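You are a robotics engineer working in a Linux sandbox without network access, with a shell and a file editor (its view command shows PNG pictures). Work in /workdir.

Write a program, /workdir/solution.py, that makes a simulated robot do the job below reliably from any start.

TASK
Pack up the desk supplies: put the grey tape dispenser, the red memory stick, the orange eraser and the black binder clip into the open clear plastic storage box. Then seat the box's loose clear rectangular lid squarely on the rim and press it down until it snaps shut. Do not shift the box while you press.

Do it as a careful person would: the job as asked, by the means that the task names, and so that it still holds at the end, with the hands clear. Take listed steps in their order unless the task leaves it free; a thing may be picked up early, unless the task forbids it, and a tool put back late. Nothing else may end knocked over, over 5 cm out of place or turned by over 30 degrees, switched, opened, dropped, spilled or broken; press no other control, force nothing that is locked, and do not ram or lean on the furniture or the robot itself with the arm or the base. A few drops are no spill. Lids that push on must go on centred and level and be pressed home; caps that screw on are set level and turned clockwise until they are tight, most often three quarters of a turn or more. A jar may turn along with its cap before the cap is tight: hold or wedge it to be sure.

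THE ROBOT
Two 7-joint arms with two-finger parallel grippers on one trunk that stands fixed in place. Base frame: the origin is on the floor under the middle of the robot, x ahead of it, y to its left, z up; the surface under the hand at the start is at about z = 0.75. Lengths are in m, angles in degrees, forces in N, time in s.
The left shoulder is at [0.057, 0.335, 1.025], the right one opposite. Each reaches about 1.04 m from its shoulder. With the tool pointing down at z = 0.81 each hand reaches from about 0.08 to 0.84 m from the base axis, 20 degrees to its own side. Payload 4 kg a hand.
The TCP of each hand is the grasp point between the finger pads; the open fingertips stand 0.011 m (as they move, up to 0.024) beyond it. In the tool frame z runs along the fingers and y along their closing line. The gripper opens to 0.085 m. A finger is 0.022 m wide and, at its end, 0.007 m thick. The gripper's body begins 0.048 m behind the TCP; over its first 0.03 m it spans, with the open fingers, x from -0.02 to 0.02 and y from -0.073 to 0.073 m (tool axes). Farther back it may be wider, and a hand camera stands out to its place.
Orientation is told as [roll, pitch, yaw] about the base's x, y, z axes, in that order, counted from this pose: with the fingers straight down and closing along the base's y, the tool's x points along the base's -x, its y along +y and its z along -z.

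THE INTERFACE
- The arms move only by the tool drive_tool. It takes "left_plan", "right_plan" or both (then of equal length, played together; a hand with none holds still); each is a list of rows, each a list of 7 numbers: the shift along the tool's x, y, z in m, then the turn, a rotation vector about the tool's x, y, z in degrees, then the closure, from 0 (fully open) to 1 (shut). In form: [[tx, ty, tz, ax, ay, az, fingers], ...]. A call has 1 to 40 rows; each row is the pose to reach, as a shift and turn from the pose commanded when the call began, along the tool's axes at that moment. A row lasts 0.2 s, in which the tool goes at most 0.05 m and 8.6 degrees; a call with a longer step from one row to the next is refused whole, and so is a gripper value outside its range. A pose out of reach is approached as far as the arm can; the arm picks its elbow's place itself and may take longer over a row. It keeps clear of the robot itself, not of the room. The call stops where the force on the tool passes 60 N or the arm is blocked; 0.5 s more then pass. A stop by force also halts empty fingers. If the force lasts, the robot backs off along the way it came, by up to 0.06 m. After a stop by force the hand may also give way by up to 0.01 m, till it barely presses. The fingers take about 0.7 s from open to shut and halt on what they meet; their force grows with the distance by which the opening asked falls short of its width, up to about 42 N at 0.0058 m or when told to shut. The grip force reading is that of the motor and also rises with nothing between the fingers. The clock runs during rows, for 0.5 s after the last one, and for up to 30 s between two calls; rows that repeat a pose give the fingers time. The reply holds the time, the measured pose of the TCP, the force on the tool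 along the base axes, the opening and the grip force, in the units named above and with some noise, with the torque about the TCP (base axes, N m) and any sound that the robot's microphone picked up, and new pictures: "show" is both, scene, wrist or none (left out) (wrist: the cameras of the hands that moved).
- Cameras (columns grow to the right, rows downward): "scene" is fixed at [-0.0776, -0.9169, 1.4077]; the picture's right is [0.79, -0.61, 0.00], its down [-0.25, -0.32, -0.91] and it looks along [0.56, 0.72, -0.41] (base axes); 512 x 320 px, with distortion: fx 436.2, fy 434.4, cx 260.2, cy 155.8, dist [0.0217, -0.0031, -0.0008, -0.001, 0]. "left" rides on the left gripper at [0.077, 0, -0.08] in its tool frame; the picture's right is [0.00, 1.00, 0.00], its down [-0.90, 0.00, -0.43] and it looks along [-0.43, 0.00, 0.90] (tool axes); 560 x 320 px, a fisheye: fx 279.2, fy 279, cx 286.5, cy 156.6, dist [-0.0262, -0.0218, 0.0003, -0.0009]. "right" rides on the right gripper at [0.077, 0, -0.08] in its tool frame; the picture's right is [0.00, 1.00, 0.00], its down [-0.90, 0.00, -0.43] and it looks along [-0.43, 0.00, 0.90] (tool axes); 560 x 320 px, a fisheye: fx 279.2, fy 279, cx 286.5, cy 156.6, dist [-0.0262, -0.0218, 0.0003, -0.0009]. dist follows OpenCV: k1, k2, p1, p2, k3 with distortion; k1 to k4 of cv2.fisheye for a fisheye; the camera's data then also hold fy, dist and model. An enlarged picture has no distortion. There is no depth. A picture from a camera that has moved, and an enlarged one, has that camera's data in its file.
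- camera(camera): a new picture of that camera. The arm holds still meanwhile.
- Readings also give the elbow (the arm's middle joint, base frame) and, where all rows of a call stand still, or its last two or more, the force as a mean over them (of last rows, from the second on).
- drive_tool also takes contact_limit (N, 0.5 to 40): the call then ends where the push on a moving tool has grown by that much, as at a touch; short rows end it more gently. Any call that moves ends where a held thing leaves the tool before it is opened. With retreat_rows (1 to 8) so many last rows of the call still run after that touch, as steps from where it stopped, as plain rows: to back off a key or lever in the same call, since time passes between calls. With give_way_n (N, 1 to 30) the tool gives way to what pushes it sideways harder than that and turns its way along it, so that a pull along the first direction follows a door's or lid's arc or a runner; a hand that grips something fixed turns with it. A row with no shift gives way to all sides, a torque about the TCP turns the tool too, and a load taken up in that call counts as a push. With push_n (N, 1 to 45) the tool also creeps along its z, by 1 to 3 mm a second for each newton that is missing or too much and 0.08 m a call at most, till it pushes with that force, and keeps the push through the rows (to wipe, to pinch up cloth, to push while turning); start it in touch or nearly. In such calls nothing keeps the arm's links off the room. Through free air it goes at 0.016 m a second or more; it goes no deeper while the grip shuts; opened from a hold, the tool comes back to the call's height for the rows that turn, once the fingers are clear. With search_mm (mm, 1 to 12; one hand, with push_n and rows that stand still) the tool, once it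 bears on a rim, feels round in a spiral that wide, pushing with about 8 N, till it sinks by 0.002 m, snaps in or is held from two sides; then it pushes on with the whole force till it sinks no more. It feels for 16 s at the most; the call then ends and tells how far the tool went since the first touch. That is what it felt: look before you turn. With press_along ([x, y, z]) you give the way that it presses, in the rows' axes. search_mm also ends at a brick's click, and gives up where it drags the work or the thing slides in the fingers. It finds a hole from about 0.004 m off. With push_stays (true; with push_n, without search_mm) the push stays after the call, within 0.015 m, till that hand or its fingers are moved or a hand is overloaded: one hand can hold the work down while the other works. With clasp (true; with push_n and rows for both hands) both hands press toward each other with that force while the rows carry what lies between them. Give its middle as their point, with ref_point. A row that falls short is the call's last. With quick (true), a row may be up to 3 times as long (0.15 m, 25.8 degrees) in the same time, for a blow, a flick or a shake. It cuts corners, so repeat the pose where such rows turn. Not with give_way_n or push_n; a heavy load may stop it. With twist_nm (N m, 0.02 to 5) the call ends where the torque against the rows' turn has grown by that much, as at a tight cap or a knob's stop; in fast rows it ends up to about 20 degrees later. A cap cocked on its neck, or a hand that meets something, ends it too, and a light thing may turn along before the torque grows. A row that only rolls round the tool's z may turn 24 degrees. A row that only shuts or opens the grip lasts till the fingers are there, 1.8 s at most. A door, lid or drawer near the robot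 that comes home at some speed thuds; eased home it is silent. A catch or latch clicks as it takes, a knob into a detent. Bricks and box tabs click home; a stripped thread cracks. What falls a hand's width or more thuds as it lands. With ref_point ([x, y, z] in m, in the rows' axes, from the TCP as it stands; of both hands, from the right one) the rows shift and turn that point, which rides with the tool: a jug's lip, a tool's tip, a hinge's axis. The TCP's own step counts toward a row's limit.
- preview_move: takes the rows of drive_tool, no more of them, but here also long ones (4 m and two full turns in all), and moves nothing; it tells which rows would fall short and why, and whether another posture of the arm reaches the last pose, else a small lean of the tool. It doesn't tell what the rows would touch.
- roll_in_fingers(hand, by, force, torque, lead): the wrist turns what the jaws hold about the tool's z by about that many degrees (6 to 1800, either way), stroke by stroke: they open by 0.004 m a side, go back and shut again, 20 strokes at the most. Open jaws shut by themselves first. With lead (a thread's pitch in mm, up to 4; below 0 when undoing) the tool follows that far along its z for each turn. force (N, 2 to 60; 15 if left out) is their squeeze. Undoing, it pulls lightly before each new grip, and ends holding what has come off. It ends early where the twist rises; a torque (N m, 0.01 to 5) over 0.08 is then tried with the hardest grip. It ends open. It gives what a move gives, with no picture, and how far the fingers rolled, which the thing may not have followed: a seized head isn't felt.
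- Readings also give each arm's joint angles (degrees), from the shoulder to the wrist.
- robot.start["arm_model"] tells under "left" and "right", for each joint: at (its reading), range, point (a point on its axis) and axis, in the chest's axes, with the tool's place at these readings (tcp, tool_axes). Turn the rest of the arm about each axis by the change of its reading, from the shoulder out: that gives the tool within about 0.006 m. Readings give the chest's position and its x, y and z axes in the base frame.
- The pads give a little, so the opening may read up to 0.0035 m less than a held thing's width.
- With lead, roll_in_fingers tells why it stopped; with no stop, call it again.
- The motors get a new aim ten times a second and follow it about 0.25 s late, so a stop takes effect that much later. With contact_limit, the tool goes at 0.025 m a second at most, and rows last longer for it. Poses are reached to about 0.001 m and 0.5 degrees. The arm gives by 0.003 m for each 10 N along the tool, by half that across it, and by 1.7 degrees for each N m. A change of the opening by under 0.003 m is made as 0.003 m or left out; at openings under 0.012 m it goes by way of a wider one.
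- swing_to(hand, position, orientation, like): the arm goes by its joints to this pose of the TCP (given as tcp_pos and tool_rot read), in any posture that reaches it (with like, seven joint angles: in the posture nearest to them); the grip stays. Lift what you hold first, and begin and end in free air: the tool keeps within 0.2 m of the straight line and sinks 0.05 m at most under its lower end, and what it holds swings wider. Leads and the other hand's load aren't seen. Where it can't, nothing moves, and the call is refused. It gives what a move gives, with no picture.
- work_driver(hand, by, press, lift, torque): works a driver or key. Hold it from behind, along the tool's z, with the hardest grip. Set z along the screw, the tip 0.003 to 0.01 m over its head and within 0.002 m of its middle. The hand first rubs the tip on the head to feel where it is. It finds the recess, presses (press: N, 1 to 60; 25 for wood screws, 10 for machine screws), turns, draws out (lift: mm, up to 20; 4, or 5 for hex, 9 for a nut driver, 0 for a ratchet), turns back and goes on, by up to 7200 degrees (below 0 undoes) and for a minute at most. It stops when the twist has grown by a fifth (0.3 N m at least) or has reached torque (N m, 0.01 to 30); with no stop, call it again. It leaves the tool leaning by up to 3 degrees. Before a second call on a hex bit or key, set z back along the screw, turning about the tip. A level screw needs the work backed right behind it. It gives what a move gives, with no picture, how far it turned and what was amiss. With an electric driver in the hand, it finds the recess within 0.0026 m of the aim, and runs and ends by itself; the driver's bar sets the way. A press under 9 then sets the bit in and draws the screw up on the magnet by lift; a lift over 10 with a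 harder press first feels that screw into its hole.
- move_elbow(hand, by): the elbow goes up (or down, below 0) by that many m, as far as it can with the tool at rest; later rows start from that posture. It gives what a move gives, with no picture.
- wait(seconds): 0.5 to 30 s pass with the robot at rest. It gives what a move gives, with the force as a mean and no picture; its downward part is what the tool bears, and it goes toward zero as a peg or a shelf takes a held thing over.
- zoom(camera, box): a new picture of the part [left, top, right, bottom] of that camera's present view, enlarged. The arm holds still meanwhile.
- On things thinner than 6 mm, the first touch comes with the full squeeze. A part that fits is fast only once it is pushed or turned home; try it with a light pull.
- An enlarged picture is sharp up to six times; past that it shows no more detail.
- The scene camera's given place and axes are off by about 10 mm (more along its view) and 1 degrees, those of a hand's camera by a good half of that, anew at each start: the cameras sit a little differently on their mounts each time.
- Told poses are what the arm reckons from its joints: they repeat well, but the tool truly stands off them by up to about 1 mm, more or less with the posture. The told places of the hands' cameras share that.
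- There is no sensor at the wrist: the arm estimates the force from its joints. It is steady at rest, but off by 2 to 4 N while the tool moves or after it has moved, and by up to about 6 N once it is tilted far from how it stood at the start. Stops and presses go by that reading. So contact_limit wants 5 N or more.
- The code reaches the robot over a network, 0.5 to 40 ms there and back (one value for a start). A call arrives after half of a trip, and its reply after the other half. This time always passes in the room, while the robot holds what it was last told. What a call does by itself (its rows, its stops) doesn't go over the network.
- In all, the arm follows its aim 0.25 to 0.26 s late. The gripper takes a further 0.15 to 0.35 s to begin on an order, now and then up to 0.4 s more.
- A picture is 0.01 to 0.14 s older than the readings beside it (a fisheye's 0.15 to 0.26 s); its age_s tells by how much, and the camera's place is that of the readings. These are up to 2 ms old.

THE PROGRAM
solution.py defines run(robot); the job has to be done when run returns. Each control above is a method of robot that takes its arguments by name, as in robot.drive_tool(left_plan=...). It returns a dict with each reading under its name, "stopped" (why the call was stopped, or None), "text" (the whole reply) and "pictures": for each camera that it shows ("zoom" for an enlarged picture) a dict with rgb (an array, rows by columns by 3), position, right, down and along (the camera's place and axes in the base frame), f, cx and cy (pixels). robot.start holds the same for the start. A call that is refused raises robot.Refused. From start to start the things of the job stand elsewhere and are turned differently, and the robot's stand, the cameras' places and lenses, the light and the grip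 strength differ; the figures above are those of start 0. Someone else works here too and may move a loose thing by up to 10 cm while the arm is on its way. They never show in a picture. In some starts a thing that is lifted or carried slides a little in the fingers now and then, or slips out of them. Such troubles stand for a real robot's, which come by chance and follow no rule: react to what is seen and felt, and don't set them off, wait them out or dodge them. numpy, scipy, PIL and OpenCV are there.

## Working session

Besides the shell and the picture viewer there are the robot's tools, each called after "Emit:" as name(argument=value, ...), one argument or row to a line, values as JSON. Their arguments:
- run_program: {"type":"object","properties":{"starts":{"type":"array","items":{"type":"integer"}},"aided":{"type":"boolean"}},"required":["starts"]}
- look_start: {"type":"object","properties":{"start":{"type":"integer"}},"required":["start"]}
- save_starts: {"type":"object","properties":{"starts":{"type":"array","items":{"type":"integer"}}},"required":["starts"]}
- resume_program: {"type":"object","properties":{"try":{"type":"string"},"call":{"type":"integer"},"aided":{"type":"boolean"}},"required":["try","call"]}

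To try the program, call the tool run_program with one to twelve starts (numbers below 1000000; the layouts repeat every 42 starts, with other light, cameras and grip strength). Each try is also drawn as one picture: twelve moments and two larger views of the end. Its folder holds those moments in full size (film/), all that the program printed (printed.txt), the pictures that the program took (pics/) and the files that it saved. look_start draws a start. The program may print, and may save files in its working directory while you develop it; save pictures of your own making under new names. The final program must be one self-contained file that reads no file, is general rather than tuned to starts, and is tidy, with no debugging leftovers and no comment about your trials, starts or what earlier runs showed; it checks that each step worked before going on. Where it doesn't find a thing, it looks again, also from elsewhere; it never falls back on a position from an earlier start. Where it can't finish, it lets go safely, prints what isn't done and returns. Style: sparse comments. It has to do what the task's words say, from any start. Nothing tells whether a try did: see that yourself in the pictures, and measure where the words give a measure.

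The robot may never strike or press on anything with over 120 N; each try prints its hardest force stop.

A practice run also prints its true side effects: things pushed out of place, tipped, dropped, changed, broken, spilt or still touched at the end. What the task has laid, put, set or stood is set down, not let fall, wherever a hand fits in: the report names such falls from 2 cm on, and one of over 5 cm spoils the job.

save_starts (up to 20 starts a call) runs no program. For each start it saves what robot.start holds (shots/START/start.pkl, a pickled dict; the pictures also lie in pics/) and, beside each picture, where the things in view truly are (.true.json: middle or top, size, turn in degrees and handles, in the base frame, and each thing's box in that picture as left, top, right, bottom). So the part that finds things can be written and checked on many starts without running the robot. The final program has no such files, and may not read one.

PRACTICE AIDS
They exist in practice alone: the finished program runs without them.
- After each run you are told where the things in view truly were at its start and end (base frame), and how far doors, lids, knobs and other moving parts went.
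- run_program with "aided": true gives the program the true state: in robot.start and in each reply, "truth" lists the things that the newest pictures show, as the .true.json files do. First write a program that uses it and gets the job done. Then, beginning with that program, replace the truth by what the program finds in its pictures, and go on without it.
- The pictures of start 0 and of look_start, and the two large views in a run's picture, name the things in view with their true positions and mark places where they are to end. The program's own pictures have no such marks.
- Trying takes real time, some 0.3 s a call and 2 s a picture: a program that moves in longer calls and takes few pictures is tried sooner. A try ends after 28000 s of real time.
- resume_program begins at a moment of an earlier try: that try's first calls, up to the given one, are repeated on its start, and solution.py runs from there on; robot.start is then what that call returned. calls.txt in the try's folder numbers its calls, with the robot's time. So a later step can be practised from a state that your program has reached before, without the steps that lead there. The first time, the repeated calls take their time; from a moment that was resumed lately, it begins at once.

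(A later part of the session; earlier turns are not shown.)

```bash
cd /workdir; cat src/e_plan.py src/f_lid.py
```

```text
# ---------------------------------------------------------------- planning a pick and a put

TRAVEL_FLOOR = BOX.top + 0.025
GRIP_SPOT = {TAPE.name: (0.0, 0.0), STICK.name: (-0.020, 0.008), ERASER.name: (-0.017, 0.017), CLIP.name: (-0.017, -0.016)}
ROOMY = 0.012
STRETCH = 0.730
RESTING_SPOT = {hand: np.array([0.48, 0.47 * SIDE[hand], DESK]) for hand in HANDS}


def maximise(rate, low, high, draws=8000, rounds=8):
    """Random search with shrinking steps; returns the best row of parameters."""
    random = np.random.default_rng(0)
    low, high = np.array(low, float), np.array(high, float)
    rows = random.uniform(low, high, (draws, len(low)))
    scores = rate(rows)
    for stage in range(rounds):
        keep = np.argsort(-scores)[:max(8, 96 >> stage)]
        rows, scores = rows[keep], scores[keep]
        fresh = rows[random.integers(len(rows), size=500)]
        fresh += (high - low) * 0.12 * 0.72 ** stage * random.normal(size=fresh.shape) * (random.random(fresh.shape) < 0.5)
        fresh = np.clip(fresh, low, high)
        rows, scores = np.vstack([rows, fresh]), np.append(scores, rate(fresh))
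    return rows[scores.argmax()]


def posed(points, place, axes):
    return points.astype(np.float32) @ np.swapaxes(axes, 1, 2).astype(np.float32) + place[:, None].astype(np.float32)


def headroom(points, place, axes, clutter):
    """How far a hand with these points stays, in each pose, from all that stands on the desk."""
    points = posed(points, place, axes)
    return np.minimum.reduce([points[..., 2] - TRAVEL_FLOOR] + [thing.gap(points) - 0.02 for thing in clutter]).min(1)


def route(hand, start, end, points, clutter):
    """Poses through the free air, straight if that suits the arm, else by a detour."""
    place, axes = between(hand, start, end, rows=2)[0]
    arm = bearing(place - SHOULDER[hand])
    routes = []
    for rise, pull, lean in product((0, 0.03, 0.08), (0, 0.08), (0, 20)):
        via = place + rise * UP - pull * heading(arm), leaning(lean, arm) @ axes
        poses = between(hand, start, via) + between(hand, via, end)
        along = [np.array(part) for part in zip(*poses)]
        room = np.minimum(headroom(points, *along, clutter) + 0.004, reach_margin(hand, *along, STRETCH) + 0.002)
        routes.append((0.03 * (rise + pull) + 0.0001 * lean - np.minimum(room, 0).sum(), poses))
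    return min(routes, key=lambda option: option[0])[1]


def viewpoint(hand, target, distance, facing, points, clutter):
    """The free tool pose whose camera looks at the target most steeply, from at least this distance.

    `facing` is the wished-for turn of the camera's side from the arm's bearing."""
    arm = bearing(target - SHOULDER[hand])
    tilt, side = (v.ravel() for v in np.meshgrid(np.arange(-21.0, 46.0, 3.0), np.arange(-90.0, 91.0, 10.0)))
    swing = leaning(tilt, arm + 0 * tilt)
    axes = swing @ attitude(arm + side, CAMERA_PITCH + 0 * side, arm + side)
    options = []
    for extra in (0.0, 0.03, 0.07, 0.14):
        place = target + (distance + extra) * (swing @ UP) - axes @ CAMERA_AT
        room = np.minimum(reach_margin(hand, place, axes, 0.705), headroom(points, place, axes, clutter))
        cost = np.where(room > 0, abs(tilt) + 0.6 * abs(side - facing) + 300 * extra, np.inf)
        options.append((cost.min(), place[cost.argmin()], axes[cost.argmin()]))
    cost, *pose = min(options, key=lambda option: option[0])
    if np.isinf(cost):
        return viewpoint(hand, target + 0.25 * (RESTING_SPOT[hand] - target), distance + 0.03, facing, points, clutter)
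    return pose


def way_out(axes, blend, rise):
    """The shift that backs the hand out by `rise` in height, between upright and along the fingers."""
    return (UP + blend[:, None] * (axes[:, :, 2] / np.minimum(axes[:, 2:, 2], -0.3) - UP)) * rise


def room_in_box(box, points):
    depth = float(box.top) - points[..., 2]
    return np.maximum(-box.outside(points) - BOX_WALL - depth * (BOX_TAPER / float(box.size[2])), -depth)


def clearance(points, back, things, box=None):
    """The least gap to the things and to the box's walls from inside, while the points back out."""
    room = np.ones(len(points))
    for share in (0.0, 0.15, 0.3, 0.5, 0.75):
        moved = points + (share * back[:, None]).astype(np.float32)
        for thing in things:
            if share * (TRAVEL_FLOOR - DESK) < thing.size[2]:
                room = np.minimum(room, thing.gap(moved).min(1))
        if box:
            room = np.minimum(room, room_in_box(box, moved).min(1))
    return room


def reach_in_and_out(hand, place, axes, back):
    return np.minimum(reach_margin(hand, place, axes, STRETCH), reach_margin(hand, place + back, axes, STRETCH)) + 0.002


def worth(margins):
    margins = np.minimum(margins, ROOMY)
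    least = margins.min(0)
    return least + 3 * np.minimum(least - 0.004, 0) + 0.2 * margins.sum(0)


class Goal:
    """Where an item may be set down: inside `area` (with walls, if it is the box), clear of `neighbours`."""

    def __init__(self, area, neighbours, cost):
        self.area, self.neighbours, self.cost = area, neighbours, cost
        self.walled = area.name == BOX.name
        self.floor = BOX_FLOOR if self.walled else DESK


class Transfer:
    """One way for one hand to grip an item, and the search for its best poses."""

    PICK, PUT = slice(0, 5), slice(5, 11)

    def __init__(self, hand, item, endwise, obstacles):
        self.hand, self.item, self.endwise = hand, item, endwise
        self.obstacles = [thing for thing in obstacles if thing.outside(item.centre) < 0.2]
        self.heavy = item.name == TAPE.name
        self.width = item.size[0 if endwise else 1]
        self.opening = min(self.width + 0.020, FULL_OPENING)
        self.release = min(self.width + 0.009, FULL_OPENING)
        first, last = (0.0, 0.0) if endwise else GRIP_SPOT[item.name]
        pitch, tilt = (32, 20) if self.heavy else (42, 28)
        self.low = [0, -pitch, -8, first, 0, -0.45, -0.45, -180, -tilt, -tilt, 0]
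        self.high = [1, pitch, 8, last, 1, 0.45, 0.45, 180, tilt, tilt, 1]

    def pick_poses(self, rows):
        """Tool poses at the item, the ways out, and how the item will sit in the tool frame."""
        flip, pitch, roll, spot, blend = rows.T
        item, tip = self.item, fingertip(self.width)
        facing = item.yaw + 90 * self.endwise + 180 * (flip > 0.5)
        level = attitude(facing, pitch, facing)
        axes = leaning(roll, facing + 90) @ level
        place = item.centre + spot[:, None] * heading(item.yaw) - axes[:, :, 2] * (tip - (0.014 if self.heavy else 0.004))
        place -= (0.009 * np.sin(np.radians(pitch)))[:, None] * -heading(facing)
        lowest = tip * axes[:, 2, 2] - PAD_HALF_WIDTH * abs(axes[:, 2, 0]) - (self.opening / 2 + 0.005) * abs(axes[:, 2, 1])
        place[:, 2] = item.foot + (0.014 if self.heavy else 0.0015) - lowest
        offset = np.einsum("nji,nj->ni", level, item.centre - place) * (1, 0, 1)
        return place, axes, way_out(axes, blend, TRAVEL_FLOOR - item.foot), (offset, np.swapaxes(level, 1, 2) @ turn_z(item.yaw))

    def put_poses(self, rows, hold, goal):
        """Tool poses with the item just down, the ways out, and the item's middle and axes there."""
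        u, v, yaw, tilt_x, tilt_y, blend = rows.T
        area, (offset, held_axes) = goal.area, hold
        item_axes = turn(np.stack([tilt_x, tilt_y, 0 * yaw], -1)) @ turn_z(area.yaw + yaw)
        axes = item_axes @ np.swapaxes(held_axes, 1, 2)
        centre = area.centre + np.stack([u, v, 0 * u], -1) * area.size @ turn_z(area.yaw).T
        to_centre = (axes @ offset[..., None])[..., 0]
        finger_low = (to_centre[:, 2] - fingertip(self.width) * axes[:, 2, 2] + PAD_HALF_WIDTH * abs(axes[:, 2, 0])
                      + (self.release / 2 + 0.007) * abs(axes[:, 2, 1]))
        centre[:, 2] = goal.floor + np.maximum(abs(item_axes[:, 2]) @ self.item.size / 2, finger_low)
        return centre - to_centre, axes, way_out(axes, blend, TRAVEL_FLOOR - goal.floor), centre, item_axes

    def pick_room(self, place, axes, back):
        item, points = self.item, posed(hand_points(self.opening), place, axes)
        room = points[..., 2].min(1) - item.foot + ROOMY
        if self.heavy:
            room = np.minimum(room, blocks(item)[-1].gap(points).min(1) + 0.004)
        return np.minimum(room, clearance(points, back, self.obstacles))

    def put_room(self, place, axes, back, shell, goal):
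        points = np.concatenate([posed(hand_points(self.release), place, axes), shell], 1)
        return clearance(points, back, goal.neighbours, goal.area if goal.walled else None)

    def rate(self, rows, goal, hold=None):
        """Scores and least margins; with `hold` the item is in the hand already and only the put counts."""
        margins, cost = np.full((4, len(rows)), ROOMY), np.zeros(len(rows))
        pick = None
        if hold is None:
            *pick, hold = self.pick_poses(rows[:, self.PICK])
            margins[0] = reach_in_and_out(self.hand, *pick)
            cost += 0.00004 * abs(rows[:, 1]) + 0.0007 * abs(rows[:, 2]) + 0.007 * self.endwise
            cost += 0.06 * abs(rows[:, 3] - np.mean(GRIP_SPOT[self.item.name]))
        *put, centre, item_axes = self.put_poses(rows[:, self.PUT], hold, goal)
        shell = posed(self.item.shell(), centre, item_axes)
        margins[1] = reach_in_and_out(self.hand, *put)
        if goal.walled:
            margins[2] = room_in_box(goal.area, shell).min(1)
        hopeful = margins.min(0) > -0.01
        margins[2:, ~hopeful] -= 0.1
        margins[2, hopeful] = self.put_room(*(part[hopeful] for part in put), shell[hopeful], goal)
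        if pick:
            margins[3, hopeful] = self.pick_room(*(part[hopeful] for part in pick))
        cost += (0.6 if self.heavy else 0.3) * (centre[:, 2] - goal.floor - self.item.size[2] / 2) + goal.cost(shell)
        return worth(margins) - cost, margins.min(0)

    def solve(self, goal, hold=None):
        self.row = maximise(lambda rows: self.rate(rows, goal, hold)[0], self.low, self.high)[None]
        self.score, self.margin = (float(value[0]) for value in self.rate(self.row, goal, hold))
        if hold is None:
            *pick, hold = self.pick_poses(self.row[:, self.PICK])
            self.pick = [part[0] for part in pick]
        self.goal, self.hold = goal, hold
        *self.put, centre, item_axes = (part[0] for part in self.put_poses(self.row[:, self.PUT], hold, goal))
        self.outcome = self.item.at(centre, bearing(item_axes[:, 0]), goal.floor)
        return self


def best_transfer(item, goal, obstacles):
    grips = (False, True) if item.name == ERASER.name else (False,)
    options = [Transfer(hand, item, endwise, obstacles) for hand in HANDS for endwise in grips
               if SIDE[hand] * item.xy[1] > -0.2]
    return max((option.solve(goal) for option in options), key=lambda option: option.score)



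class Nudge:
    """One way to push the packed dispenser to a long wall with the sides of the fingers."""

    OPENING = 0.02
    ASIDE = 0.037

    def __init__(self, hand, item, box, side, neighbours):
        self.hand, self.item, self.box, self.neighbours = hand, item, box, neighbours
        self.way = side * heading(box.yaw + 90.0)
        self.distance = self.ASIDE - (item.centre - box.centre) @ self.way
        self.outcome = item.at(item.centre + self.distance * self.way, item.yaw + wrap(box.yaw - item.yaw, 180))
        row = maximise(lambda rows: self.rate(rows)[0], (0, -35, -30, 0.002, 0.004, 0), (1, 35, 30, 0.03, 0.018, 1), 2000, 6)[None]
        self.score, self.margin = (float(value[0]) for value in self.rate(row))
        self.start, self.end, self.axes, self.back = (part[0] for part in self.poses(row))

    def poses(self, rows):
        flip, along, across, run_up, height, blend = rows.T
        yaw = self.box.yaw + 0 * flip
        axes = leaning(along, yaw) @ attitude(yaw + 90 + 180 * (flip > 0.5), across, yaw + 90)
        tips = axes[:, :, 2] * (fingertip(self.OPENING) - 0.01)
        points = posed(hand_points(self.OPENING), -tips, axes)
        lift = height - points[..., 2].min(1)
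        low = points[..., 2] + lift[:, None] < blocks(self.item)[0].size[2]
        behind = np.where(low, points @ self.way, -1).max(1) + self.item.size[1] / 2
        end = point(self.outcome.xy, BOX_FLOOR) - tips + lift[:, None] * UP - behind[:, None] * self.way
        return end - (self.distance + run_up[:, None]) * self.way, end, axes, way_out(axes, blend, TRAVEL_FLOOR - BOX_FLOOR)

    def rate(self, rows):
        start, end, axes, back = self.poses(rows)
        before, after = (posed(hand_points(self.OPENING), place, axes) for place in (start, end))
        margins = np.array([reach_in_and_out(self.hand, start, axes, back), reach_in_and_out(self.hand, end, axes, 0 * back),
                            clearance(before, back, blocks(self.item) + self.neighbours, self.box),
                            np.minimum.reduce([part.gap(after).min(1) + 0.006 for part in blocks(self.outcome)[1:]]
                                              + [room_in_box(self.box, after).min(1)])])
        return worth(margins) - 0.00005 * abs(rows[:, 1]) - 0.1 * rows[:, 4], margins.min(0)

# ---------------------------------------------------------------- planning the lid's way

LEANS = np.arange(0.0, 43.0, 3.0)
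SEATED_FOOT = BOX.top - 0.006
SHUT_HAND = hand_points(0.0)
DRAG_COST, CLASP_COST = 0.005, 0.011


def clasp_axis(lid, crosswise):
    """The bearing from the right hand to the left one across the lid's ends (crosswise: its long sides)."""
    return (lid.yaw + 90 * crosswise) % 180


def clasp_poses(hand, lid, crosswise, leans, gap=0.0):
    """Poses in which the side of the shut fingers lies flat against the lid's skirt."""
    axis = clasp_axis(lid, crosswise)
    sine, cosine = np.sin(np.radians(leans))[..., None], np.cos(np.radians(leans))[..., None]
    place = point(lid.xy, lid.foot + 0.0012) + SIDE[hand] * (lid.size[int(crosswise)] / 2 + PAD_HALF_WIDTH + gap) * heading(axis)
    place = place - heading(axis - 90) * (0.024 * sine - 0.007 * cosine + 0.002) + UP * (0.0243 * cosine + 0.007 * sine)
    return place, attitude(axis + 0 * leans, leans, axis - 90 + 0 * leans)


def clasp_margins(lid, shifts, obstacles):
    """The least margin of reach and room, indexed [shift of the lid, crosswise, hand, lean]."""
    margins = np.full((len(shifts), 2, 2, len(LEANS)), -1.0, np.float32)
    lift = UP * max(TRAVEL_FLOOR - lid.foot, 0.035)
    for crosswise, (index, hand) in product((0, 1), enumerate(HANDS)):
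        if abs(clasp_axis(lid, crosswise) - 90) > 68:
            continue
        place, axes = clasp_poses(hand, lid, crosswise, LEANS, 0.012)
        place, axes = place + shifts[:, None], np.broadcast_to(axes, (len(shifts), *axes.shape))
        margin = np.minimum(reach_margin(hand, place, axes, STRETCH), reach_margin(hand, place + lift, axes, STRETCH))
        hopeful = margin > -0.01
        points = posed(SHUT_HAND[::2], place[hopeful], axes[hopeful])
        for thing in obstacles:
            margin[hopeful] = np.minimum(margin[hopeful], thing.gap(points).min(1) - 0.005)
        margins[:, crosswise, index] = margin
    return margins


def carry_worth(start, end):
    """What the best clasp that suits both places is worth, from their margins."""
    margin = np.minimum(start, end).max(-1).min(-1).max(-1)
    return np.minimum(margin, 0.02) + 3 * np.minimum(margin - 0.005, 0)


def best_clasp(start, end):
    both = np.minimum(start, end)
    crosswise = int(both.max(-1).min(-1).argmax())
    choice = (np.minimum(both[crosswise], 0.03) - 0.0002 * abs(LEANS - 24)).argmax(1)
    return crosswise, dict(zip(HANDS, LEANS[choice]))


def plan_lid(lid, box, clutter, front_edge):
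    """The lid's next pose on its way to the rim and the clasp that takes it there (None: slide it).

    Where no clasp suits both the lid's place and the rim, it is slid or set down turned first."""
    obstacles = [box] + clutter
    seat = lid.at(box.xy, box.yaw, SEATED_FOOT)
    at_seat = clasp_margins(seat, np.zeros((1, 3)), clutter)[0]
    shifts = np.array([lid.centre] + [(x, y, lid.centre[2]) for x in np.arange(front_edge + 0.09, front_edge + 0.36, 0.025)
                                      for y in np.arange(-0.05, 0.41, 0.025)]) - lid.centre
    poses = [lid.at(lid.xy, lid.yaw + angle) for angle in range(0, 180, 15)]

    def room(pose, shifts):
        rim = pose.outline(0.03)[0] @ turn_z(pose.yaw).T + pose.centre + shifts[:, None]
        return np.minimum.reduce([rim[..., 0] - front_edge + 0.03] + [thing.outside(rim) for thing in obstacles]).min(1)

    margins = np.full((len(poses), len(shifts), *at_seat.shape), -1.0, np.float32)
    for pose, margin in zip(poses, margins):
        free = room(pose, shifts) > 0.015
        free[0] |= pose is poses[0]
        margin[free] = clasp_margins(pose, shifts[free], obstacles)
    direct = carry_worth(margins, at_seat)
    onward = np.maximum(direct, direct.max(1, keepdims=True) - DRAG_COST)
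    way = np.minimum.reduce([room(lid, shifts * share) for share in (0.15, 0.3, 0.45, 0.6, 0.8, 1.0)])
    best, step = -0.025, None
    for index in np.nonzero(way >= min(0.006, way[0] - 0.002))[0]:
        cost = (DRAG_COST + 0.01 * np.linalg.norm(shifts[index]) + 0.2 * max(0.0, 0.015 - way[index])) if index else 0.0
        start = margins[0, index]
        if carry_worth(start, start) - cost <= best:
            continue
        via = np.minimum(carry_worth(start, margins), onward - 0.001) + 0.1 * (direct - onward).clip(-0.02) - CLASP_COST
        via -= 0.002 * np.linalg.norm(shifts - shifts[index], axis=1)
        turned, spot = np.unravel_index(via.argmax(), via.shape)
        stop = lid.at(lid.xy + shifts[spot, :2], poses[turned].yaw)
        for worth, pose, end in (direct[0, index], seat, at_seat), (via.max(), stop, margins[turned, spot]):
            if worth - cost > best:
                best = worth - cost
                step = (lid.at(lid.xy + shifts[index, :2], lid.yaw), None) if index else (pose, best_clasp(start, end))
    note('lid plan', best, step and (step[0].xy, step[0].yaw, step[0].foot, step[1]))
    return step
```

```bash
cd /workdir; cat src/g_site.py src/h_pack.py
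```

```text
# ---------------------------------------------------------------- getting about and finding things

SURVEY = {"left": ((0.56, 0.25), (0.76, 0.25)), "right": ((0.56, -0.25), (0.76, -0.15))}
SURVEY_SHIFTS = ((0.0, 0.0), (0.03, 0.1), (-0.03, -0.1))
SURVEY_HEIGHT = 0.46
ITEMS = (TAPE, STICK, ERASER, CLIP)
EMPTY = np.zeros((0, 3))


class Stuck(Exception):
    """The job can't be taken further."""


def nearer_hand(xy):
    return "left" if xy[1] > 0.02 else "right"


def apart(one, other):
    """How far an outline point moves between two poses of a thing."""
    return np.linalg.norm(one.xy - other.xy) + np.radians(abs(wrap(one.yaw - other.yaw, 180))) * one.size[0] / 2


def sightings(views, kind):
    found = [sighting for view in views for sighting in find_item(view, kind, view.camera()[0], (0.3, 0.42), 0.002)]
    distinct = []
    for item, _ in sorted(found, key=lambda sighting: sighting[1]):
        if all(np.linalg.norm(item.xy - other.xy) > 0.06 for other in distinct):
            distinct.append(item)
    return distinct


def best_outline(views, shape, centre, half):
    fits = [fit_outline([view], search_outline(view, shape, centre, half)) for view in views]
    return max(fits, key=lambda fit: fit[1])


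class Site:
    """The robot at the desk, and what it knows of the things there."""

    def __init__(self, robot):
        self.robot, self.arms = robot, Arms(robot)
        self.mounts = {hand: np.zeros(6) for hand in HANDS}
        self.load = {hand: EMPTY for hand in HANDS}
        self.items, self.clutter = {}, []
        self.box = self.lid = self.front_edge = None

    def bulk(self, hand):
        return np.vstack([hand_points(self.arms.width(hand))[::3], self.load[hand]])

    def travel(self, hand, place, axes):
        arms = self.arms
        arrived = arms.play({hand: route(hand, arms.aim[hand], (place, axes), self.bulk(hand), self.clutter)}, rest=2)
        arms.aim[hand] = arms.pose(hand)
        return arrived

    def viewpoint(self, hand, target, distance, facing=0.0):
        return viewpoint(hand, target, distance, facing, self.bulk(hand), self.clutter)

    def park(self, hand):
        place, axes = self.viewpoint(hand, RESTING_SPOT[hand], SURVEY_HEIGHT)
        if np.linalg.norm(self.arms.aim[hand][0] - place) > 0.02:
            self.travel(hand, place, axes)

    def make_way(self, hand):
        self.park(HANDS[hand == "left"])

    def snap(self, hand):
        place, axes = self.arms.pose(hand)
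        hidden = [part @ axes.T + place for part in hand_parts(self.arms.width(hand)) + [self.load[hand]]]
        return View(self.robot.camera(camera=hand)["pictures"][hand], self.mounts[hand], hidden)

    def look(self, hand, target, distance, facing=0.0):
        self.make_way(hand)
        self.arms.closure[hand] = 0.0
        self.travel(hand, *self.viewpoint(hand, target, distance, facing))
        return self.snap(hand)

    def survey(self, hand, shift):
        return [self.look(hand, point(np.add(spot, shift), DESK), SURVEY_HEIGHT) for spot in SURVEY[hand]]

    def calibrate(self, hand, thing, survey):
        """Finds how the hand's camera sits on its mount by looking at one outline from several sides."""
        views = [self.look(hand, point(thing.xy, thing.top), distance, facing)
                 for distance, facing in ((0.29, -60), (0.35, 0), (0.29, 60), (0.23, 0))]
        thing, _ = fit_outline(views + survey, thing, calibrate=True)
        thing, quality = fit_outline(views, thing)
        note('calibrated', hand, thing, quality, views[0].mount * (1000, 1000, 1000, 1, 1, 1))
        if quality < 0.5:
            return None
        self.mounts[hand] = views[0].mount
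        return thing

    def get_bearings(self):
        for hand in HANDS:
            self.arms.swing(hand, *self.viewpoint(hand, RESTING_SPOT[hand], SURVEY_HEIGHT))
        for shift in SURVEY_SHIFTS:
            left = self.survey("left", shift)
            self.lid = self.calibrate("left", best_outline(left, LID, (0.72, 0.25), (0.27, 0.3))[0], left)
            if self.lid:
                break
        else:
            raise Stuck("the lid was not found")
        self.front_edge = find_front_edge(left[0])
        for shift in SURVEY_SHIFTS:
            right = self.survey("right", shift)
            self.clutter = find_tall_clutter(right[1], self.front_edge)
            self.box = self.calibrate("right", best_outline(right, BOX, (0.72, -0.1), (0.27, 0.3))[0], right)
            if self.box:
                break
        else:
            raise Stuck("the box was not found")
        for kind in ITEMS:
            found = sightings(left + right, kind)
            note('survey', len(found), *found[:1])
            if found:
                self.items[kind.name] = found[0]
        self.clutter = find_tall_clutter(right[1], self.front_edge)
        self.clutter.append(find_low_clutter(left[1], self.front_edge, self.lid, [self.lid, self.box, *self.items.values()]))
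        note('front edge', self.front_edge, site=self)

    def leads(self, kind):
        """Places where the item may be; looks further afield as they run out."""
        last = self.items.get(kind.name)
        if last:
            yield last
            for facing in (40, -40):
                yield from sightings([self.look(nearer_hand(last.xy), last.centre, 0.4, facing)], kind)[:2]
        for shift, hand in product(SURVEY_SHIFTS, HANDS):
            yield from sightings(self.survey(hand, shift), kind)[:3]

    def locate_item(self, kind):
        """The item as seen from close above, or None."""
        for item in self.leads(kind):
            for facing in (0, 40, -40):
                aimed = point(item.xy, item.top)
                view = self.look(nearer_hand(aimed), aimed, 0.25, facing)
                found = find_item(view, kind, aimed, 0.14, 0.001)
                note('close look', kind.name, *(found[0] if found else ()))
                if not found:
                    break
                item, badness = found[0]
                if badness < 0.5 and (np.linalg.norm(item.xy - aimed[:2]) < 0.03 or facing):
                    if self.in_box(item):
                        self.follow_box(view)
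                    self.items[kind.name] = item
                    return item
        return None

    def locate_outline(self, hand, thing):
        """The box or lid as seen from above, near where it was last."""
        for distance, facing in (0.27, 0), (0.42, 50), (0.42, -50):
            view = self.look(hand, point(thing.xy, thing.top), distance, facing)
            found, quality = fit_outline([view], thing)
            if quality < 0.55 or apart(found, thing) > 0.012:
                found, _ = best_outline([view], thing, thing.xy, 0.6 * distance)
                found, quality = fit_outline([self.look(hand, point(found.xy, found.top), 0.27)], found)
            note('outline', hand, found, quality)
            if quality > 0.5:
                return found
        raise Stuck(f"the {thing.name} was not found again")

    def in_box(self, item):
        return self.box.outside(item.centre) < 0

    def locate_box(self):
        self.shift_box(self.locate_outline("left" if len(self.load["right"]) else "right", self.box))

    def follow_box(self, view):
        box, quality = fit_outline([view], self.box)
        note('follow box', box, quality)
        if quality > 0.45:
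            self.shift_box(box)
        else:
            self.locate_box()

    def shift_box(self, new):
        old = self.box
        twist = wrap(new.yaw - old.yaw, 180)
        for name, item in self.items.items():
            if self.in_box(item):
                self.items[name] = item.at(new.centre + turn_z(twist) @ (item.centre - old.centre), item.yaw + twist)
        self.box = new.at(new.xy, old.yaw + twist)


# ---------------------------------------------------------------- packing

GUARD = 10.0


def others(site, kind):
    return [item for name, item in site.items.items() if name != kind.name]


def obstacles(site, kind):
    return [site.box, site.lid, *site.clutter, *others(site, kind)]


def box_goal(site, kind):
    box = site.box
    packed = [part for item in others(site, kind) if site.in_box(item) for part in blocks(item)]
    if kind.name == TAPE.name:
        return Goal(box, site.clutter + packed, lambda shell: 0.1 * np.ptp(shell @ heading(box.yaw + 90.0), axis=1) - 0.006)
    return Goal(box, site.clutter + packed, lambda shell: 0.0)


def desk_goal(site, kind):
    """A free patch of desk that both hands reach, with the item's length pointing away from the robot."""
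    around = obstacles(site, kind)
    spots = grid((site.front_edge + 0.15, 0.0), (0.1, 0.16), 0.01, DESK).reshape(-1, 3)
    room = np.minimum.reduce([thing.outside(spots) for thing in around])
    spot = spots[(np.minimum(room, 0.09) - 0.1 * abs(spots[:, 1] + 0.05) - 0.05 * spots[:, 0]).argmax()]
    return Goal(Thing("desk", (0.03, 0.03, 0.0), xy=spot), around, lambda shell: 0.1 * np.ptp(shell[..., 1], axis=1))


def choose_transfer(site, item):
    """Straight into the box, or by way of a free spot if the item lies badly for that."""
    around, goal = obstacles(site, item), box_goal(site, item)
    plan = best_transfer(item, goal, around)
    note('plan', item.name, plan.hand, plan.endwise, plan.score, plan.margin, plan.row[0].round(2))
    if plan.margin < 0.003 or (plan.score < 0.004 and not plan.heavy):
        aside = best_transfer(item, desk_goal(site, item), around)
        onward = best_transfer(aside.outcome, goal, around)
        note('aside', aside.hand, aside.score, aside.margin, aside.outcome.xy, 'onward', onward.hand, onward.score, onward.margin)
        if min(aside.score + 0.006, onward.score) > plan.score + 0.004:
            return aside
    return plan


def holding(site, plan):
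    return not site.arms.lost and plan.item.size[1:].min() - 0.004 < site.arms.width(plan.hand) < plan.width + 0.005


def still_there(view, item):
    if np.isnan(view.sample(grid(item.xy, item.size[:2] / 2 + 0.005, 0.004, item.top, item.yaw))).mean() > 0.05:
        note('hidden', item.name)
        return True
    found = find_item(view, item, item.xy, 0.07, 0.001)
    note('pre-grasp', *(found[0] if found else ()))
    return any(apart(seen, item) < 0.012 for seen, _ in found)


def back_out(site, plan, poses, opening):
    place, _, back = poses
    site.arms.set_fingers(plan.hand, opening)
    site.load[plan.hand] = EMPTY
    return site.arms.move(plan.hand, place + back, step=0.02)


def pick(site, plan):
    """Takes the item and lifts it; False if it wasn't where it was expected."""
    arms, hand = site.arms, plan.hand
    place, axes, back = plan.pick
    site.make_way(hand)
    arms.closure[hand], arms.lost = 0.0, False
    if not site.travel(hand, place + back, axes) or not still_there(site.snap(hand), plan.item):
        return False
    arms.set_fingers(hand, plan.opening)
    arms.move(hand, place, axes, step=0.01, contact_limit=GUARD)
    if arms.pose(hand)[0][2] < place[2] + 0.003:
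        arms.set_fingers(hand, 0.0)
        note('gripped', arms.width(hand), plan.width, plan.item)
        if holding(site, plan):
            offset, item_axes = plan.hold
            site.load[hand] = posed(plan.item.shell(), offset, item_axes)[0]
            arms.move(hand, place + back, step=0.02)
            return True
    back_out(site, plan, plan.pick, plan.opening)
    return False


def put(site, plan):
    """Sets the held item down, or notes where it was lost; False if it is still in the hand."""
    arms, hand = site.arms, plan.hand
    place, axes, back = plan.put
    arrived = holding(site, plan) and site.travel(hand, place + back, axes)
    if arrived and plan.goal.walled and not plan.heavy:
        box, quality = fit_outline([site.snap(hand)], site.box)
        note('box before put', box, quality, apart(box, site.box))
        arrived = quality > 0.15 and apart(box, site.box) < 0.005
    if arrived:
        arms.move(hand, place + 0.001 * UP, axes, step=0.01, contact_limit=GUARD)
    height = arms.pose(hand)[0][2] - place[2]
    note('put', height, arms.width(hand), arms.force(hand), plan.outcome)
    if holding(site, plan) and height > 0.015:
        if arrived:
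            arms.move(hand, place + back, step=0.02)
        return False
    site.items[plan.item.name] = plan.outcome.at(plan.outcome.xy if arrived else arms.pose(hand)[0], plan.outcome.yaw)
    if arrived:
        back_out(site, plan, plan.put, plan.release)
    site.load[hand] = EMPTY
    return True


def put_back(site, plan):
    place, axes, back = plan.pick
    site.travel(plan.hand, place + back, axes)
    site.arms.move(plan.hand, place, axes, step=0.01, contact_limit=GUARD)
    back_out(site, plan, plan.pick, plan.opening)


def pack(site, kind):
    for _ in range(8):
        item = site.locate_item(kind)
        if item is None:
            raise Stuck(f"the {kind.name} was not found")
        if site.in_box(item):
            return
        plan = choose_transfer(site, item)
        if not pick(site, plan):
            continue
        for _ in range(3):
            if put(site, plan):
                break
            site.locate_box()
            plan.solve((box_goal if plan.goal.walled else desk_goal)(site, kind), plan.hold)
        else:
            put_back(site, plan)
    raise Stuck(f"the {kind.name} could not be put into the box")


def make_room(site):
    """Pushes the dispenser to one side of the box, which leaves the small things a strip of floor."""
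    arms = site.arms
    for _ in range(3):
        item, box = site.items[TAPE.name], site.box
        note('room', item, (item.centre - box.centre) @ turn_z(box.yaw), wrap(item.yaw - box.yaw, 180))
        if abs((item.centre - box.centre) @ heading(box.yaw + 90.0)) > Nudge.ASIDE - 0.007:
            return
        plans = [Nudge(hand, item, box, side, site.clutter) for hand, side in product(HANDS, (1, -1))]
        plan = max(plans, key=lambda plan: plan.score - 0.05 * plan.distance)
        note('nudge', plan.hand, plan.margin, plan.distance)
        if plan.margin < 0:
            return
        hand = plan.hand
        site.make_way(hand)
        arms.closure[hand] = 1 - Nudge.OPENING / FULL_OPENING
        if site.travel(hand, plan.start + plan.back, plan.axes):
            if arms.move(hand, plan.start, plan.axes, step=0.01, contact_limit=GUARD):
                arms.move(hand, plan.end, step=0.005, contact_limit=GUARD)
                note('nudged', arms.pose(hand)[0] - plan.end, arms.force(hand))
                arms.move(hand, plan.start, step=0.02)
            arms.move(hand, plan.start + plan.back, step=0.02)
        site.locate_item(TAPE)
```

```bash
cd /workdir; cat src/i_close.py src/z_run.py dev/debug.py dev/build.py
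```

```text
# ---------------------------------------------------------------- closing

CLASP_GAP, CLASP_SQUEEZE = 0.012, 0.0045
LONGEST_SLIDE = 0.14


def touch_poses(hand, spots, width):
    """Tool places and axes that put the fingertips on these spots, leaning as reach demands."""
    arm = bearing(spots[0] - SHOULDER[hand]) + 0 * LEANS
    axes = attitude(arm, LEANS, arm)
    places = np.array(spots)[:, None] - axes @ (-PAD_HALF_WIDTH, 0, fingertip(width))
    raised = places + UP * max(TRAVEL_FLOOR - spots[0][2], 0.03)
    margin = reach_margin(hand, np.vstack([places, raised]), axes, STRETCH).min(0)
    best = (np.minimum(margin, 0.015) - 0.0002 * abs(LEANS - 12)).argmax()
    return places[:, best], raised[:, best], axes[best]


def in_place(view, thing):
    found, quality = fit_outline([view], thing)
    note('in place?', found, quality, apart(found, thing))
    return quality > 0.15 and apart(found, thing) < 0.006


def slide_lid(site, target):
    """Draws the lid over the desk under the open fingertips."""
    arms, lid = site.arms, site.lid
    hand, shift = nearer_hand(lid.xy), target.centre - lid.centre
    shift /= np.ceil(np.linalg.norm(shift) / LONGEST_SLIDE)
    start = point(lid.xy, lid.top)
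    (start, _), (above, _), axes = touch_poses(hand, [start, start + shift], FULL_OPENING)
    site.make_way(hand)
    arms.closure[hand] = 0.0
    if not site.travel(hand, above, axes) or not in_place(site.snap(hand), lid):
        return
    arms.move(hand, start + 0.012 * UP, axes, step=0.02, contact_limit=GUARD)
    arms.move(hand, start - 0.005 * UP, step=0.002, contact_limit=6)
    touch = arms.pose(hand)[0]
    note('touch', touch - start, arms.force(hand))
    if abs(touch[2] - start[2]) < 0.004:
        arms.move(hand, touch - 0.002 * UP, step=0.002)
        arms.move(hand, touch - 0.002 * UP + shift, step=0.015)
        site.lid = lid.at(lid.xy + (arms.pose(hand)[0] - touch)[:2], lid.yaw)
    arms.move(hand, point(arms.pose(hand)[0], above[2]))


class Clasp:
    """The lid between the sides of both hands' shut fingers; it is too wide for one gripper."""

    def __init__(self, site, crosswise, leans):
        self.site, self.arms, self.crosswise, self.leans = site, site.arms, crosswise, leans
        self.lid = site.lid

    def poses(self, lid, gap=-CLASP_SQUEEZE):
        return {hand: clasp_poses(hand, lid, self.crosswise, self.leans[hand], gap) for hand in HANDS}

    def raised(self, lid):
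        return lid.at(lid.xy, lid.yaw, max(TRAVEL_FLOOR, lid.foot + 0.035))

    def holds(self):
        span = np.linalg.norm(self.arms.pose("left")[0] - self.arms.pose("right")[0])
        (left, _), (right, _) = self.poses(self.lid).values()
        note('clasp', span - np.linalg.norm(left - right), self.arms.force('left'), self.arms.force('right'), self.lid)
        return span - np.linalg.norm(left - right) > 0.7 * CLASP_SQUEEZE

    def take(self):
        site, arms, lid = self.site, self.arms, self.lid
        site.make_way("left")
        for hand, pose in self.poses(self.raised(lid), CLASP_GAP).items():
            arms.closure[hand] = 1.0
            if not site.travel(hand, *pose):
                return False
        if lid.foot == DESK and not in_place(site.snap("left"), lid):
            return False
        if arms.move_both(self.poses(lid, CLASP_GAP), step=0.01, rest=1, contact_limit=GUARD):
            arms.move_both(self.poses(lid), step=0.003, rest=1)
            if self.holds():
                return True
        self.let_go()
        return False

    def carry(self, target, step=0.02):
        start = self.lid
        twist = clasp_axis(target, self.crosswise) - clasp_axis(start, self.crosswise)
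        shift = target.centre - start.centre
        rows = int(1.5 * max(np.linalg.norm(shift) / step, abs(twist) / 3)) + 2
        eased = (1 - np.cos(np.linspace(0, np.pi, rows + 1)[1:])) / 2
        return self.follow([start.at(start.xy + t * shift[:2], start.yaw + t * twist, start.foot + t * shift[2]) for t in eased])

    def follow(self, way):
        poses = [self.poses(lid) for lid in way]
        arrived = self.arms.play({hand: [pose[hand] for pose in poses] for hand in HANDS})
        self.lid = way[-1]
        if not arrived:
            moved = np.mean([self.arms.pose(hand)[0] - poses[-1][hand][0] for hand in HANDS], 0)
            self.lid = min(way, key=lambda lid: np.linalg.norm(lid.centre - way[-1].centre - moved))
        return self.holds() and arrived

    def let_go(self):
        self.arms.move_both(self.poses(self.lid, CLASP_GAP), step=0.004)
        self.arms.move_both(self.poses(self.raised(self.lid), CLASP_GAP), step=0.02)


def move_lid(site, target, crosswise, leans):
    clasp, start = Clasp(site, crosswise, leans), site.lid
    if not clasp.take():
        return False
    arrived = (clasp.carry(clasp.raised(start)) and clasp.carry(clasp.raised(target))
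               and clasp.carry(target.at(target.xy, target.yaw, target.foot + 0.012), 0.012)
               and clasp.carry(target.at(target.xy, target.yaw, target.foot - 0.001), 0.003))
    clasp.let_go()
    site.lid = clasp.lid.at(clasp.lid.xy, clasp.lid.yaw, target.foot if arrived else DESK)
    return arrived


def press_lid(site):
    arms, hand = site.arms, "right"
    top = point(site.box.xy, SEATED_FOOT + LID.size[2])
    (seat,), (above,), axes = touch_poses(hand, [top], 0.0)
    site.make_way(hand)
    arms.closure[hand] = 1.0
    site.travel(hand, above, axes)
    arms.move(hand, seat - 0.006 * UP, axes, step=0.002, contact_limit=6)
    note('lid touch', arms.pose(hand)[0] - seat, arms.force(hand), arms.snapped)
    arms.move(hand, seat - 0.02 * UP, step=0.0015, contact_limit=20)
    note('lid press', arms.pose(hand)[0] - seat, arms.force(hand), arms.snapped)
    arms.move(hand, seat + 0.012 * UP, axes, step=0.01)
    arms.move(hand, seat - 0.006 * UP, axes, step=0.002, contact_limit=6)
    note('lid probe', arms.pose(hand)[0] - seat, arms.force(hand), arms.snapped)
    arms.move(hand, above, axes, step=0.02)
    return arms.snapped


def close_box(site):
    for _ in range(12):
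        site.locate_box()
        site.lid = site.locate_outline(nearer_hand(site.lid.xy), site.lid)
        step = plan_lid(site.lid, site.box, site.clutter, site.front_edge)
        if step is None:
            raise Stuck("the lid can't be brought onto the box")
        target, clasp = step
        if clasp is None:
            slide_lid(site, target)
        elif move_lid(site, target, *clasp) and target.foot > DESK:
            if press_lid(site):
                return
            raise Stuck("the lid did not snap")
    raise Stuck("the lid is not on the box")


def run(robot):
    site = Site(robot)
    try:
        site.get_bearings()
        for kind in ITEMS:
            pack(site, kind)
            if kind is TAPE:
                make_room(site)
        close_box(site)
    except Stuck as trouble:
        print("Not done:", trouble)
    for hand in HANDS:
        site.park(hand)


# ================= DEV ONLY
import pickle, time, traceback
DBG = dict(truth={}, pics=[], n=0, t=0.0, last=None)
def _true(th):
    t = DBG['truth'].get('box lid' if th.name == 'lid' else th.name)
    return t and th.at(t['centre'], t['yaw'] + 90 * (th.name == CLIP.name))
def _fmt(v):
    if isinstance(v, Thing):
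        s = f'<{v.name[:6]} {v.xy[0]:.3f},{v.xy[1]:.3f},{wrap(v.yaw):.0f}'
        t = _true(v)
        if t: s += f' err {(v.xy[0]-t.xy[0])*1e3:.1f},{(v.xy[1]-t.xy[1])*1e3:.1f},{wrap(v.yaw-t.yaw,180 if v.size[0]>0.2 else 360):.1f}'
        return s + '>'
    if isinstance(v, (float, np.floating)): return f'{v:.4g}' if abs(v) > 1 else f'{v:.4f}'
    if isinstance(v, np.ndarray): return '[' + ' '.join(f'{x:.3g}' for x in v.ravel()) + ']'
    if isinstance(v, tuple): return '(' + ' '.join(map(_fmt, v)) + ')'
    return str(v)
LOG = []
def note(*a, site=None):
    LOG.append(f"#{DBG['n']} t{DBG['t']:.0f} " + ' '.join(map(_fmt, a)))
    if site: DBG['site'] = site
class Proxy:
    def __init__(s, r): s.r = r; s.start = r.start; s.seen(r.start, 'start', {})
    def seen(s, rep, name, k):
        for t in rep.get('truth') or []:
            o = DBG['truth'].get(t['name'])
            if o and t['name'] in ('storage box', 'box lid', *[i.name for i in ITEMS]):
                d = np.subtract(t['centre'], o['centre'])
                if np.linalg.norm(d) > 0.0025 or abs(wrap(t['yaw'] - o['yaw'])) > 2:
                    note('   TRUE', t['name'], t['centre'], t['yaw'], 'tilt', t.get('tilt'), t.get('foot_top_z'))
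            DBG['truth'][t['name']] = t
        if 'left_tcp_pos' in rep: DBG['last'] = rep; DBG['t'] = rep['t']
        odd = [l for l in rep.get('text', '').split('\n') if l and not l.startswith(('t:', 'left_', 'right_', 'chest', 'left joints', 'right joints'))]
        if odd and name not in ('camera', 'start'):
            note('   SAYS', name, ' | '.join(odd)[:260], *[(h[0], np.array(rep[h + '_tcp_pos']), np.array(rep[h + '_ft_force']), np.round(rep[h + '_joint angles'])) for h in HANDS if h + '_plan' in k])
        for h in HANDS:
            if h + '_plan' in k and rep[h + '_joint angles'][5] < 0: note('   WRIST', h, np.round(rep[h + '_joint angles']))
        if name == 'camera':
            h = k['camera']; r = DBG['last']
            DBG['pics'].append(dict(n=DBG['n'], hand=h, pic=rep['pictures'][h], pose=(np.array(r[h + '_tcp_pos']), from_rpy(r[h + '_tool_rot'])), width=r[h + '_width'], truth=dict(DBG['truth'])))
    def __getattr__(s, name):
        f = getattr(s.r, name)
        if name == 'Refused': return f
        def call(**k):
            DBG['n'] += 1
            rep = f(**k); s.seen(rep, name, k); return rep
        return call
_run = run
def run(robot):
    t0 = time.process_time()
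    try: _run(Proxy(robot))
    except Exception: LOG.append(traceback.format_exc()); print(LOG[-1][-600:])
    open('log.txt', 'w').write('\n'.join(LOG) + '\n')
    s = DBG.get('site')
    pickle.dump(dict(pics=DBG['pics'], mounts=s and s.mounts, front_edge=s and s.front_edge), open('pics.pkl', 'wb'))
    print('calls', DBG['n'], 'pics', len(DBG['pics']), 'cpu', round(time.process_time() - t0))
import sys,os,re
src=''.join(open('/workdir/src/'+f).read() for f in sorted(os.listdir('/workdir/src')) if f.endswith('.py'))
if sys.argv[1]=='final':
    src=''.join(l for l in src.splitlines(True) if not re.match(r'\s*note\(',l))
else:
    src+=open('/workdir/dev/debug.py').read()
    for f in sys.argv[2:]: src+=open(f).read()
compile(src,'solution.py','exec')
open('/workdir/solution.py','w').write(src); print(len(src.splitlines()),'lines')
```

```bash
cd /workdir; cut -c1-220 runs/023_start4/log.txt | head -90
```

```text
#14 t33 calibrated left <lid 0.871,0.219,90 err 0.6,-0.6,-0.0> 0.8068 [-5.04 -3.23 10.6 0.0735 -0.251 -0.172]
#27 t54 calibrated right <storag 0.790,-0.052,41 err 0.3,-2.1,0.2> 0.8373 [0.85 -1.54 -10.3 0.0544 0.549 0.0726]
#27 t54 survey 1 <tape d 0.683,-0.384,-36 err -2.7,-1.1,-1.0>
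#27 t54 survey 1 <memory 0.618,0.122,1 err -0.0,-0.1,-0.8>
#27 t54 survey 1 <eraser 0.555,-0.078,111 err -0.7,0.1,-3.1>
#27 t54 survey 2 <binder 0.597,0.230,-143 err 1.6,-1.0,1.7>
#27 t54 front edge 0.5000
#29 t59 close look tape dispenser <tape d 0.686,-0.384,-35 err -0.4,-1.4,0.0> 0.1575
#29 t59 plan tape dispenser right False 0.0095 0.0061 [0.01 20.7 -4.64 0 0.97 0.03 0.01 1.56 0.24 0.51 0.05]
#31 t62 pre-grasp <tape d 0.685,-0.384,-35 err -1.2,-0.7,0.0> 0.1576
#34 t71 gripped 0.0595 0.0580 <tape d 0.686,-0.384,-35 err -0.4,-1.4,0.0>
#35 t71    TRUE tape dispenser [0.652, -0.349, 0.912] -34 tilt 2 [0.874, 0.949]
#36 t73    TRUE tape dispenser [0.792, -0.048, 0.909] 43 tilt 2 [0.869, 0.948]
#37 t76    TRUE tape dispenser [0.794, -0.045, 0.793] 43 tilt 0 [0.757, 0.83]
#37 t76    TRUE storage box [0.788, -0.052, 0.801] 41 tilt 0 [0.75, 0.852]
#37 t82    SAYS drive_tool stopped in row 13 (right hand): the force on the tool changed by as much as was asked; the commanded pose now lies on the row's line, as far along as the tool got (r [0.796 -0.0442 0.807] [-0.5
#37 t82 put 0.0125 0.0579 [-0.5 -0.9 -3.6] <tape d 0.795,-0.046,43 err 0.9,-0.9,-0.2>
#38 t82    TRUE tape dispenser [0.795, -0.045, 0.79] 43 tilt 0 [0.754, 0.826]
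#41 t87 close look tape dispenser <tape d 0.794,-0.047,43 err -1.2,-2.2,0.0> 0.2733
#41 t87 follow box <storag 0.788,-0.053,41 err -0.4,-1.5,0.3> 0.7547
#41 t87 room <tape d 0.794,-0.047,43 err -1.2,-2.2,0.0> [0.00888 0.000634 -0.015] 1.737
#41 t87 nudge right 0.0051 0.0376
#44 t98    TRUE tape dispenser [0.82, -0.075, 0.79] 41 tilt 0 [0.754, 0.826]
#44 t98    TRUE storage box [0.812, -0.081, 0.801] 40 tilt 0 [0.75, 0.852]
#44 t100 nudged [0.000425 -0.000599 0.000856] [-0.8 0.6 3.4]
#45 t100    TRUE tape dispenser [0.801, -0.053, 0.79] 41 tilt 0 [0.754, 0.826]
#45 t100    TRUE storage box [0.793, -0.059, 0.801] 40 tilt 0 [0.75, 0.852]
#48 t107 close look tape dispenser <tape d 0.800,-0.056,41 err -1.1,-2.5,0.0> 0.2846
#48 t107 follow box <storag 0.793,-0.061,39 err -0.4,-1.6,-0.6> 0.7547
#48 t107 room <tape d 0.800,-0.056,41 err -1.1,-2.5,0.0> [0.00886 -0.000708 -0.015] 1.563
#48 t107 nudge right 0.0056 0.0363
#51 t119    TRUE tape dispenser [0.824, -0.082, 0.79] 39 tilt 0 [0.754, 0.826]
#51 t119    TRUE storage box [0.815, -0.087, 0.801] 38 tilt 0 [0.75, 0.852]
#51 t122 nudged [-0.00046 9.72e-05 0.000147] [-1.8 0.3 2.3]
#52 t122    TRUE tape dispenser [0.806, -0.062, 0.79] 38 tilt 0 [0.754, 0.826]
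#52 t122    TRUE storage box [0.797, -0.067, 0.801] 37 tilt 0 [0.75, 0.852]
#55 t129 close look tape dispenser <tape d 0.805,-0.065,38 err -1.0,-3.1,0.0> 0.2571
#55 t129 follow box <storag 0.797,-0.069,36 err 0.1,-1.9,-0.5> 0.7925
#55 t129 room <tape d 0.805,-0.065,38 err -1.0,-3.1,0.0> [0.00862 -0.00162 -0.015] 1.531
#55 t129 nudge right 0.0058 0.0354
#58 t140    TRUE tape dispenser [0.827, -0.091, 0.79] 37 tilt 0 [0.754, 0.826]
#58 t140    TRUE storage box [0.818, -0.095, 0.801] 35 tilt 0 [0.75, 0.852]
#58 t142 nudged [-0.000612 0.000167 4.28e-05] [-1.5 1.8 2.1]
#59 t142    TRUE tape dispenser [0.811, -0.072, 0.79] 35 tilt 0 [0.754, 0.826]
#59 t142    TRUE storage box [0.802, -0.075, 0.801] 34 tilt 0 [0.75, 0.852]
#62 t148 close look tape dispenser <tape d 0.811,-0.074,35 err 0.3,-1.8,0.0> 0.2798
#62 t148 follow box <storag 0.802,-0.077,34 err -0.3,-2.2,-0.5> 0.7830
#65 t155 close look memory stick <memory 0.619,0.122,3 err 0.6,0.2,0.7> 0.0784
#65 t155 plan memory stick right False -0.0064 0.0017 [0.01 33.4 -3.22 -0.02 0.6 -0.32 -0.28 -12 -28 15.6 0.16]
#65 t155 aside left 0.0195 0.0151 [0.617 0.0216] onward right -0.0141 -0.0001
#68 t165 pre-grasp <memory 0.618,0.120,3 err -0.3,-1.9,0.5> 0.0429
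#71 t173 gripped 0.0192 0.0190 <memory 0.619,0.122,3 err 0.6,0.2,-0.3>
#72 t173    TRUE memory stick [0.567, 0.124, 0.882] 3 tilt 0 [0.877, 0.888]
#73 t175    TRUE memory stick [0.759, -0.148, 0.9] 17 tilt 30 [0.879, 0.92]
#74 t178 box before put <storag 0.803,-0.076,33 err 0.7,-0.6,-0.5> 0.3868 0.0019
#75 t178    TRUE memory stick [0.764, -0.152, 0.777] 17 tilt 30 [0.756, 0.797]
#75 t183 put 0.0012 0.0192 [1.3 -0.9 2.8] <memory 0.765,-0.153,17 err 0.8,-1.5,-0.2>
#76 t183    TRUE memory stick [0.768, -0.152, 0.759] 37 tilt 0 [0.754, 0.765]
#79 t188 close look memory stick <memory 0.767,-0.153,36 err -0.6,-1.0,-0.5> 0.1156
#79 t188 follow box <storag 0.802,-0.076,33 err -0.3,-1.1,-0.7> 0.5943
#81 t190 close look eraser <eraser 0.555,-0.079,114 err -1.4,-0.8,-0.1> 0.1075
#81 t190 plan eraser right True 0.0015 0.0049 [0.76 1.9 2.98 0 0.68 0.1 0.3 180 6.96 -13.8 0.87]
#81 t190 aside right 0.0194 0.0153 [0.538 -0.0597] onward right 0.0022 0.0056
#83 t199 pre-grasp <eraser 0.557,-0.079,115 err 0.8,-0.7,0.8> 0.1715
#86 t208 gripped 0.0621 0.0620 <eraser 0.555,-0.079,114 err -1.4,-1.8,-0.1>
#87 t208    TRUE eraser [0.555, -0.083, 0.879] 114 tilt 2 [0.873, 0.886]
#88 t210    TRUE eraser [0.771, -0.038, 0.887] -146 tilt 18 [0.872, 0.902]
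#89 t214 box before put <storag 0.803,-0.078,34 err 1.0,-2.7,-0.1> 0.2736 0.0032
#90 t214    TRUE eraser [0.797, -0.02, 0.769] -146 tilt 18 [0.754, 0.784]
#90 t219 put 0.0043 0.0621 [-0.1 -0.5 5.2] <eraser 0.796,-0.024,-146 err -1.1,-4.0,-0.4>
#91 t219    TRUE eraser [0.794, -0.022, 0.76] -146 tilt 0 [0.754, 0.766]
#94 t226 close look eraser <eraser 0.793,-0.024,-145 err -1.1,-2.2,0.5> 0.0414
#94 t226 follow box <storag 0.802,-0.077,34 err 0.0,-2.5,-0.4> 0.6604
#97 t233 close look binder clip <binder 0.595,0.229,-147 err -0.1,-1.6,-2.2> 0.1536
#97 t233 plan binder clip left False -0.0327 -0.0042 [0.19 15.7 -3.62 -0.02 0.91 -0.02 0.23 81.7 -24.6 -28 0.59]
#97 t233 aside left 0.0184 0.0163 [0.541 -0.0546] onward left -0.0209 -0.0023
#99 t237 pre-grasp <binder 0.599,0.233,-147 err 3.6,2.4,-2.1> 0.2726
#101 t238    TRUE binder clip [0.603, 0.182, 0.758] 88 tilt 0 [0.75, 0.767]
#102 t246 gripped 0.0000 0.0320 <binder 0.595,0.229,-147 err -8.1,47.4,34.8>
#106 t252 close look binder clip <binder 0.602,0.183,178 err -0.9,1.2,0.2> 0.3731
#108 t254 close look binder clip <binder 0.601,0.183,176 err -1.7,0.5,-2.2> 0.1777
#108 t254 plan binder clip left False -0.0325 -0.0051 [0.63 -6.93 -3.06 -0.02 0.86 -0.06 0.25 89.2 -26.7 -17.2 0.36]
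#108 t254 aside left 0.0184 0.0163 [0.543 -0.0397] onward left -0.0226 -0.0026
#110 t258 pre-grasp <binder 0.607,0.181,179 err 3.8,-0.5,0.5> 0.1894
#113 t265    TRUE binder clip [0.603, 0.183, 0.759] 85 tilt 0 [0.75, 0.767]
#113 t267 gripped 0.0323 0.0320 <binder 0.601,0.183,176 err -1.7,-0.5,0.8>
#114 t267    TRUE binder clip [0.602, 0.183, 0.886] 85 tilt 0 [0.877, 0.894]
#115 t268    TRUE binder clip [0.543, -0.039, 0.885] 89 tilt 1 [0.876, 0.894]
#116 t271    TRUE binder clip [0.544, -0.039, 0.76] 89 tilt 1 [0.751, 0.768]
#116 t276 put 0.0008 0.0320 [2.4 0.2 0.1] <binder 0.543,-0.040,180 err -1.4,-0.7,1.0>
```

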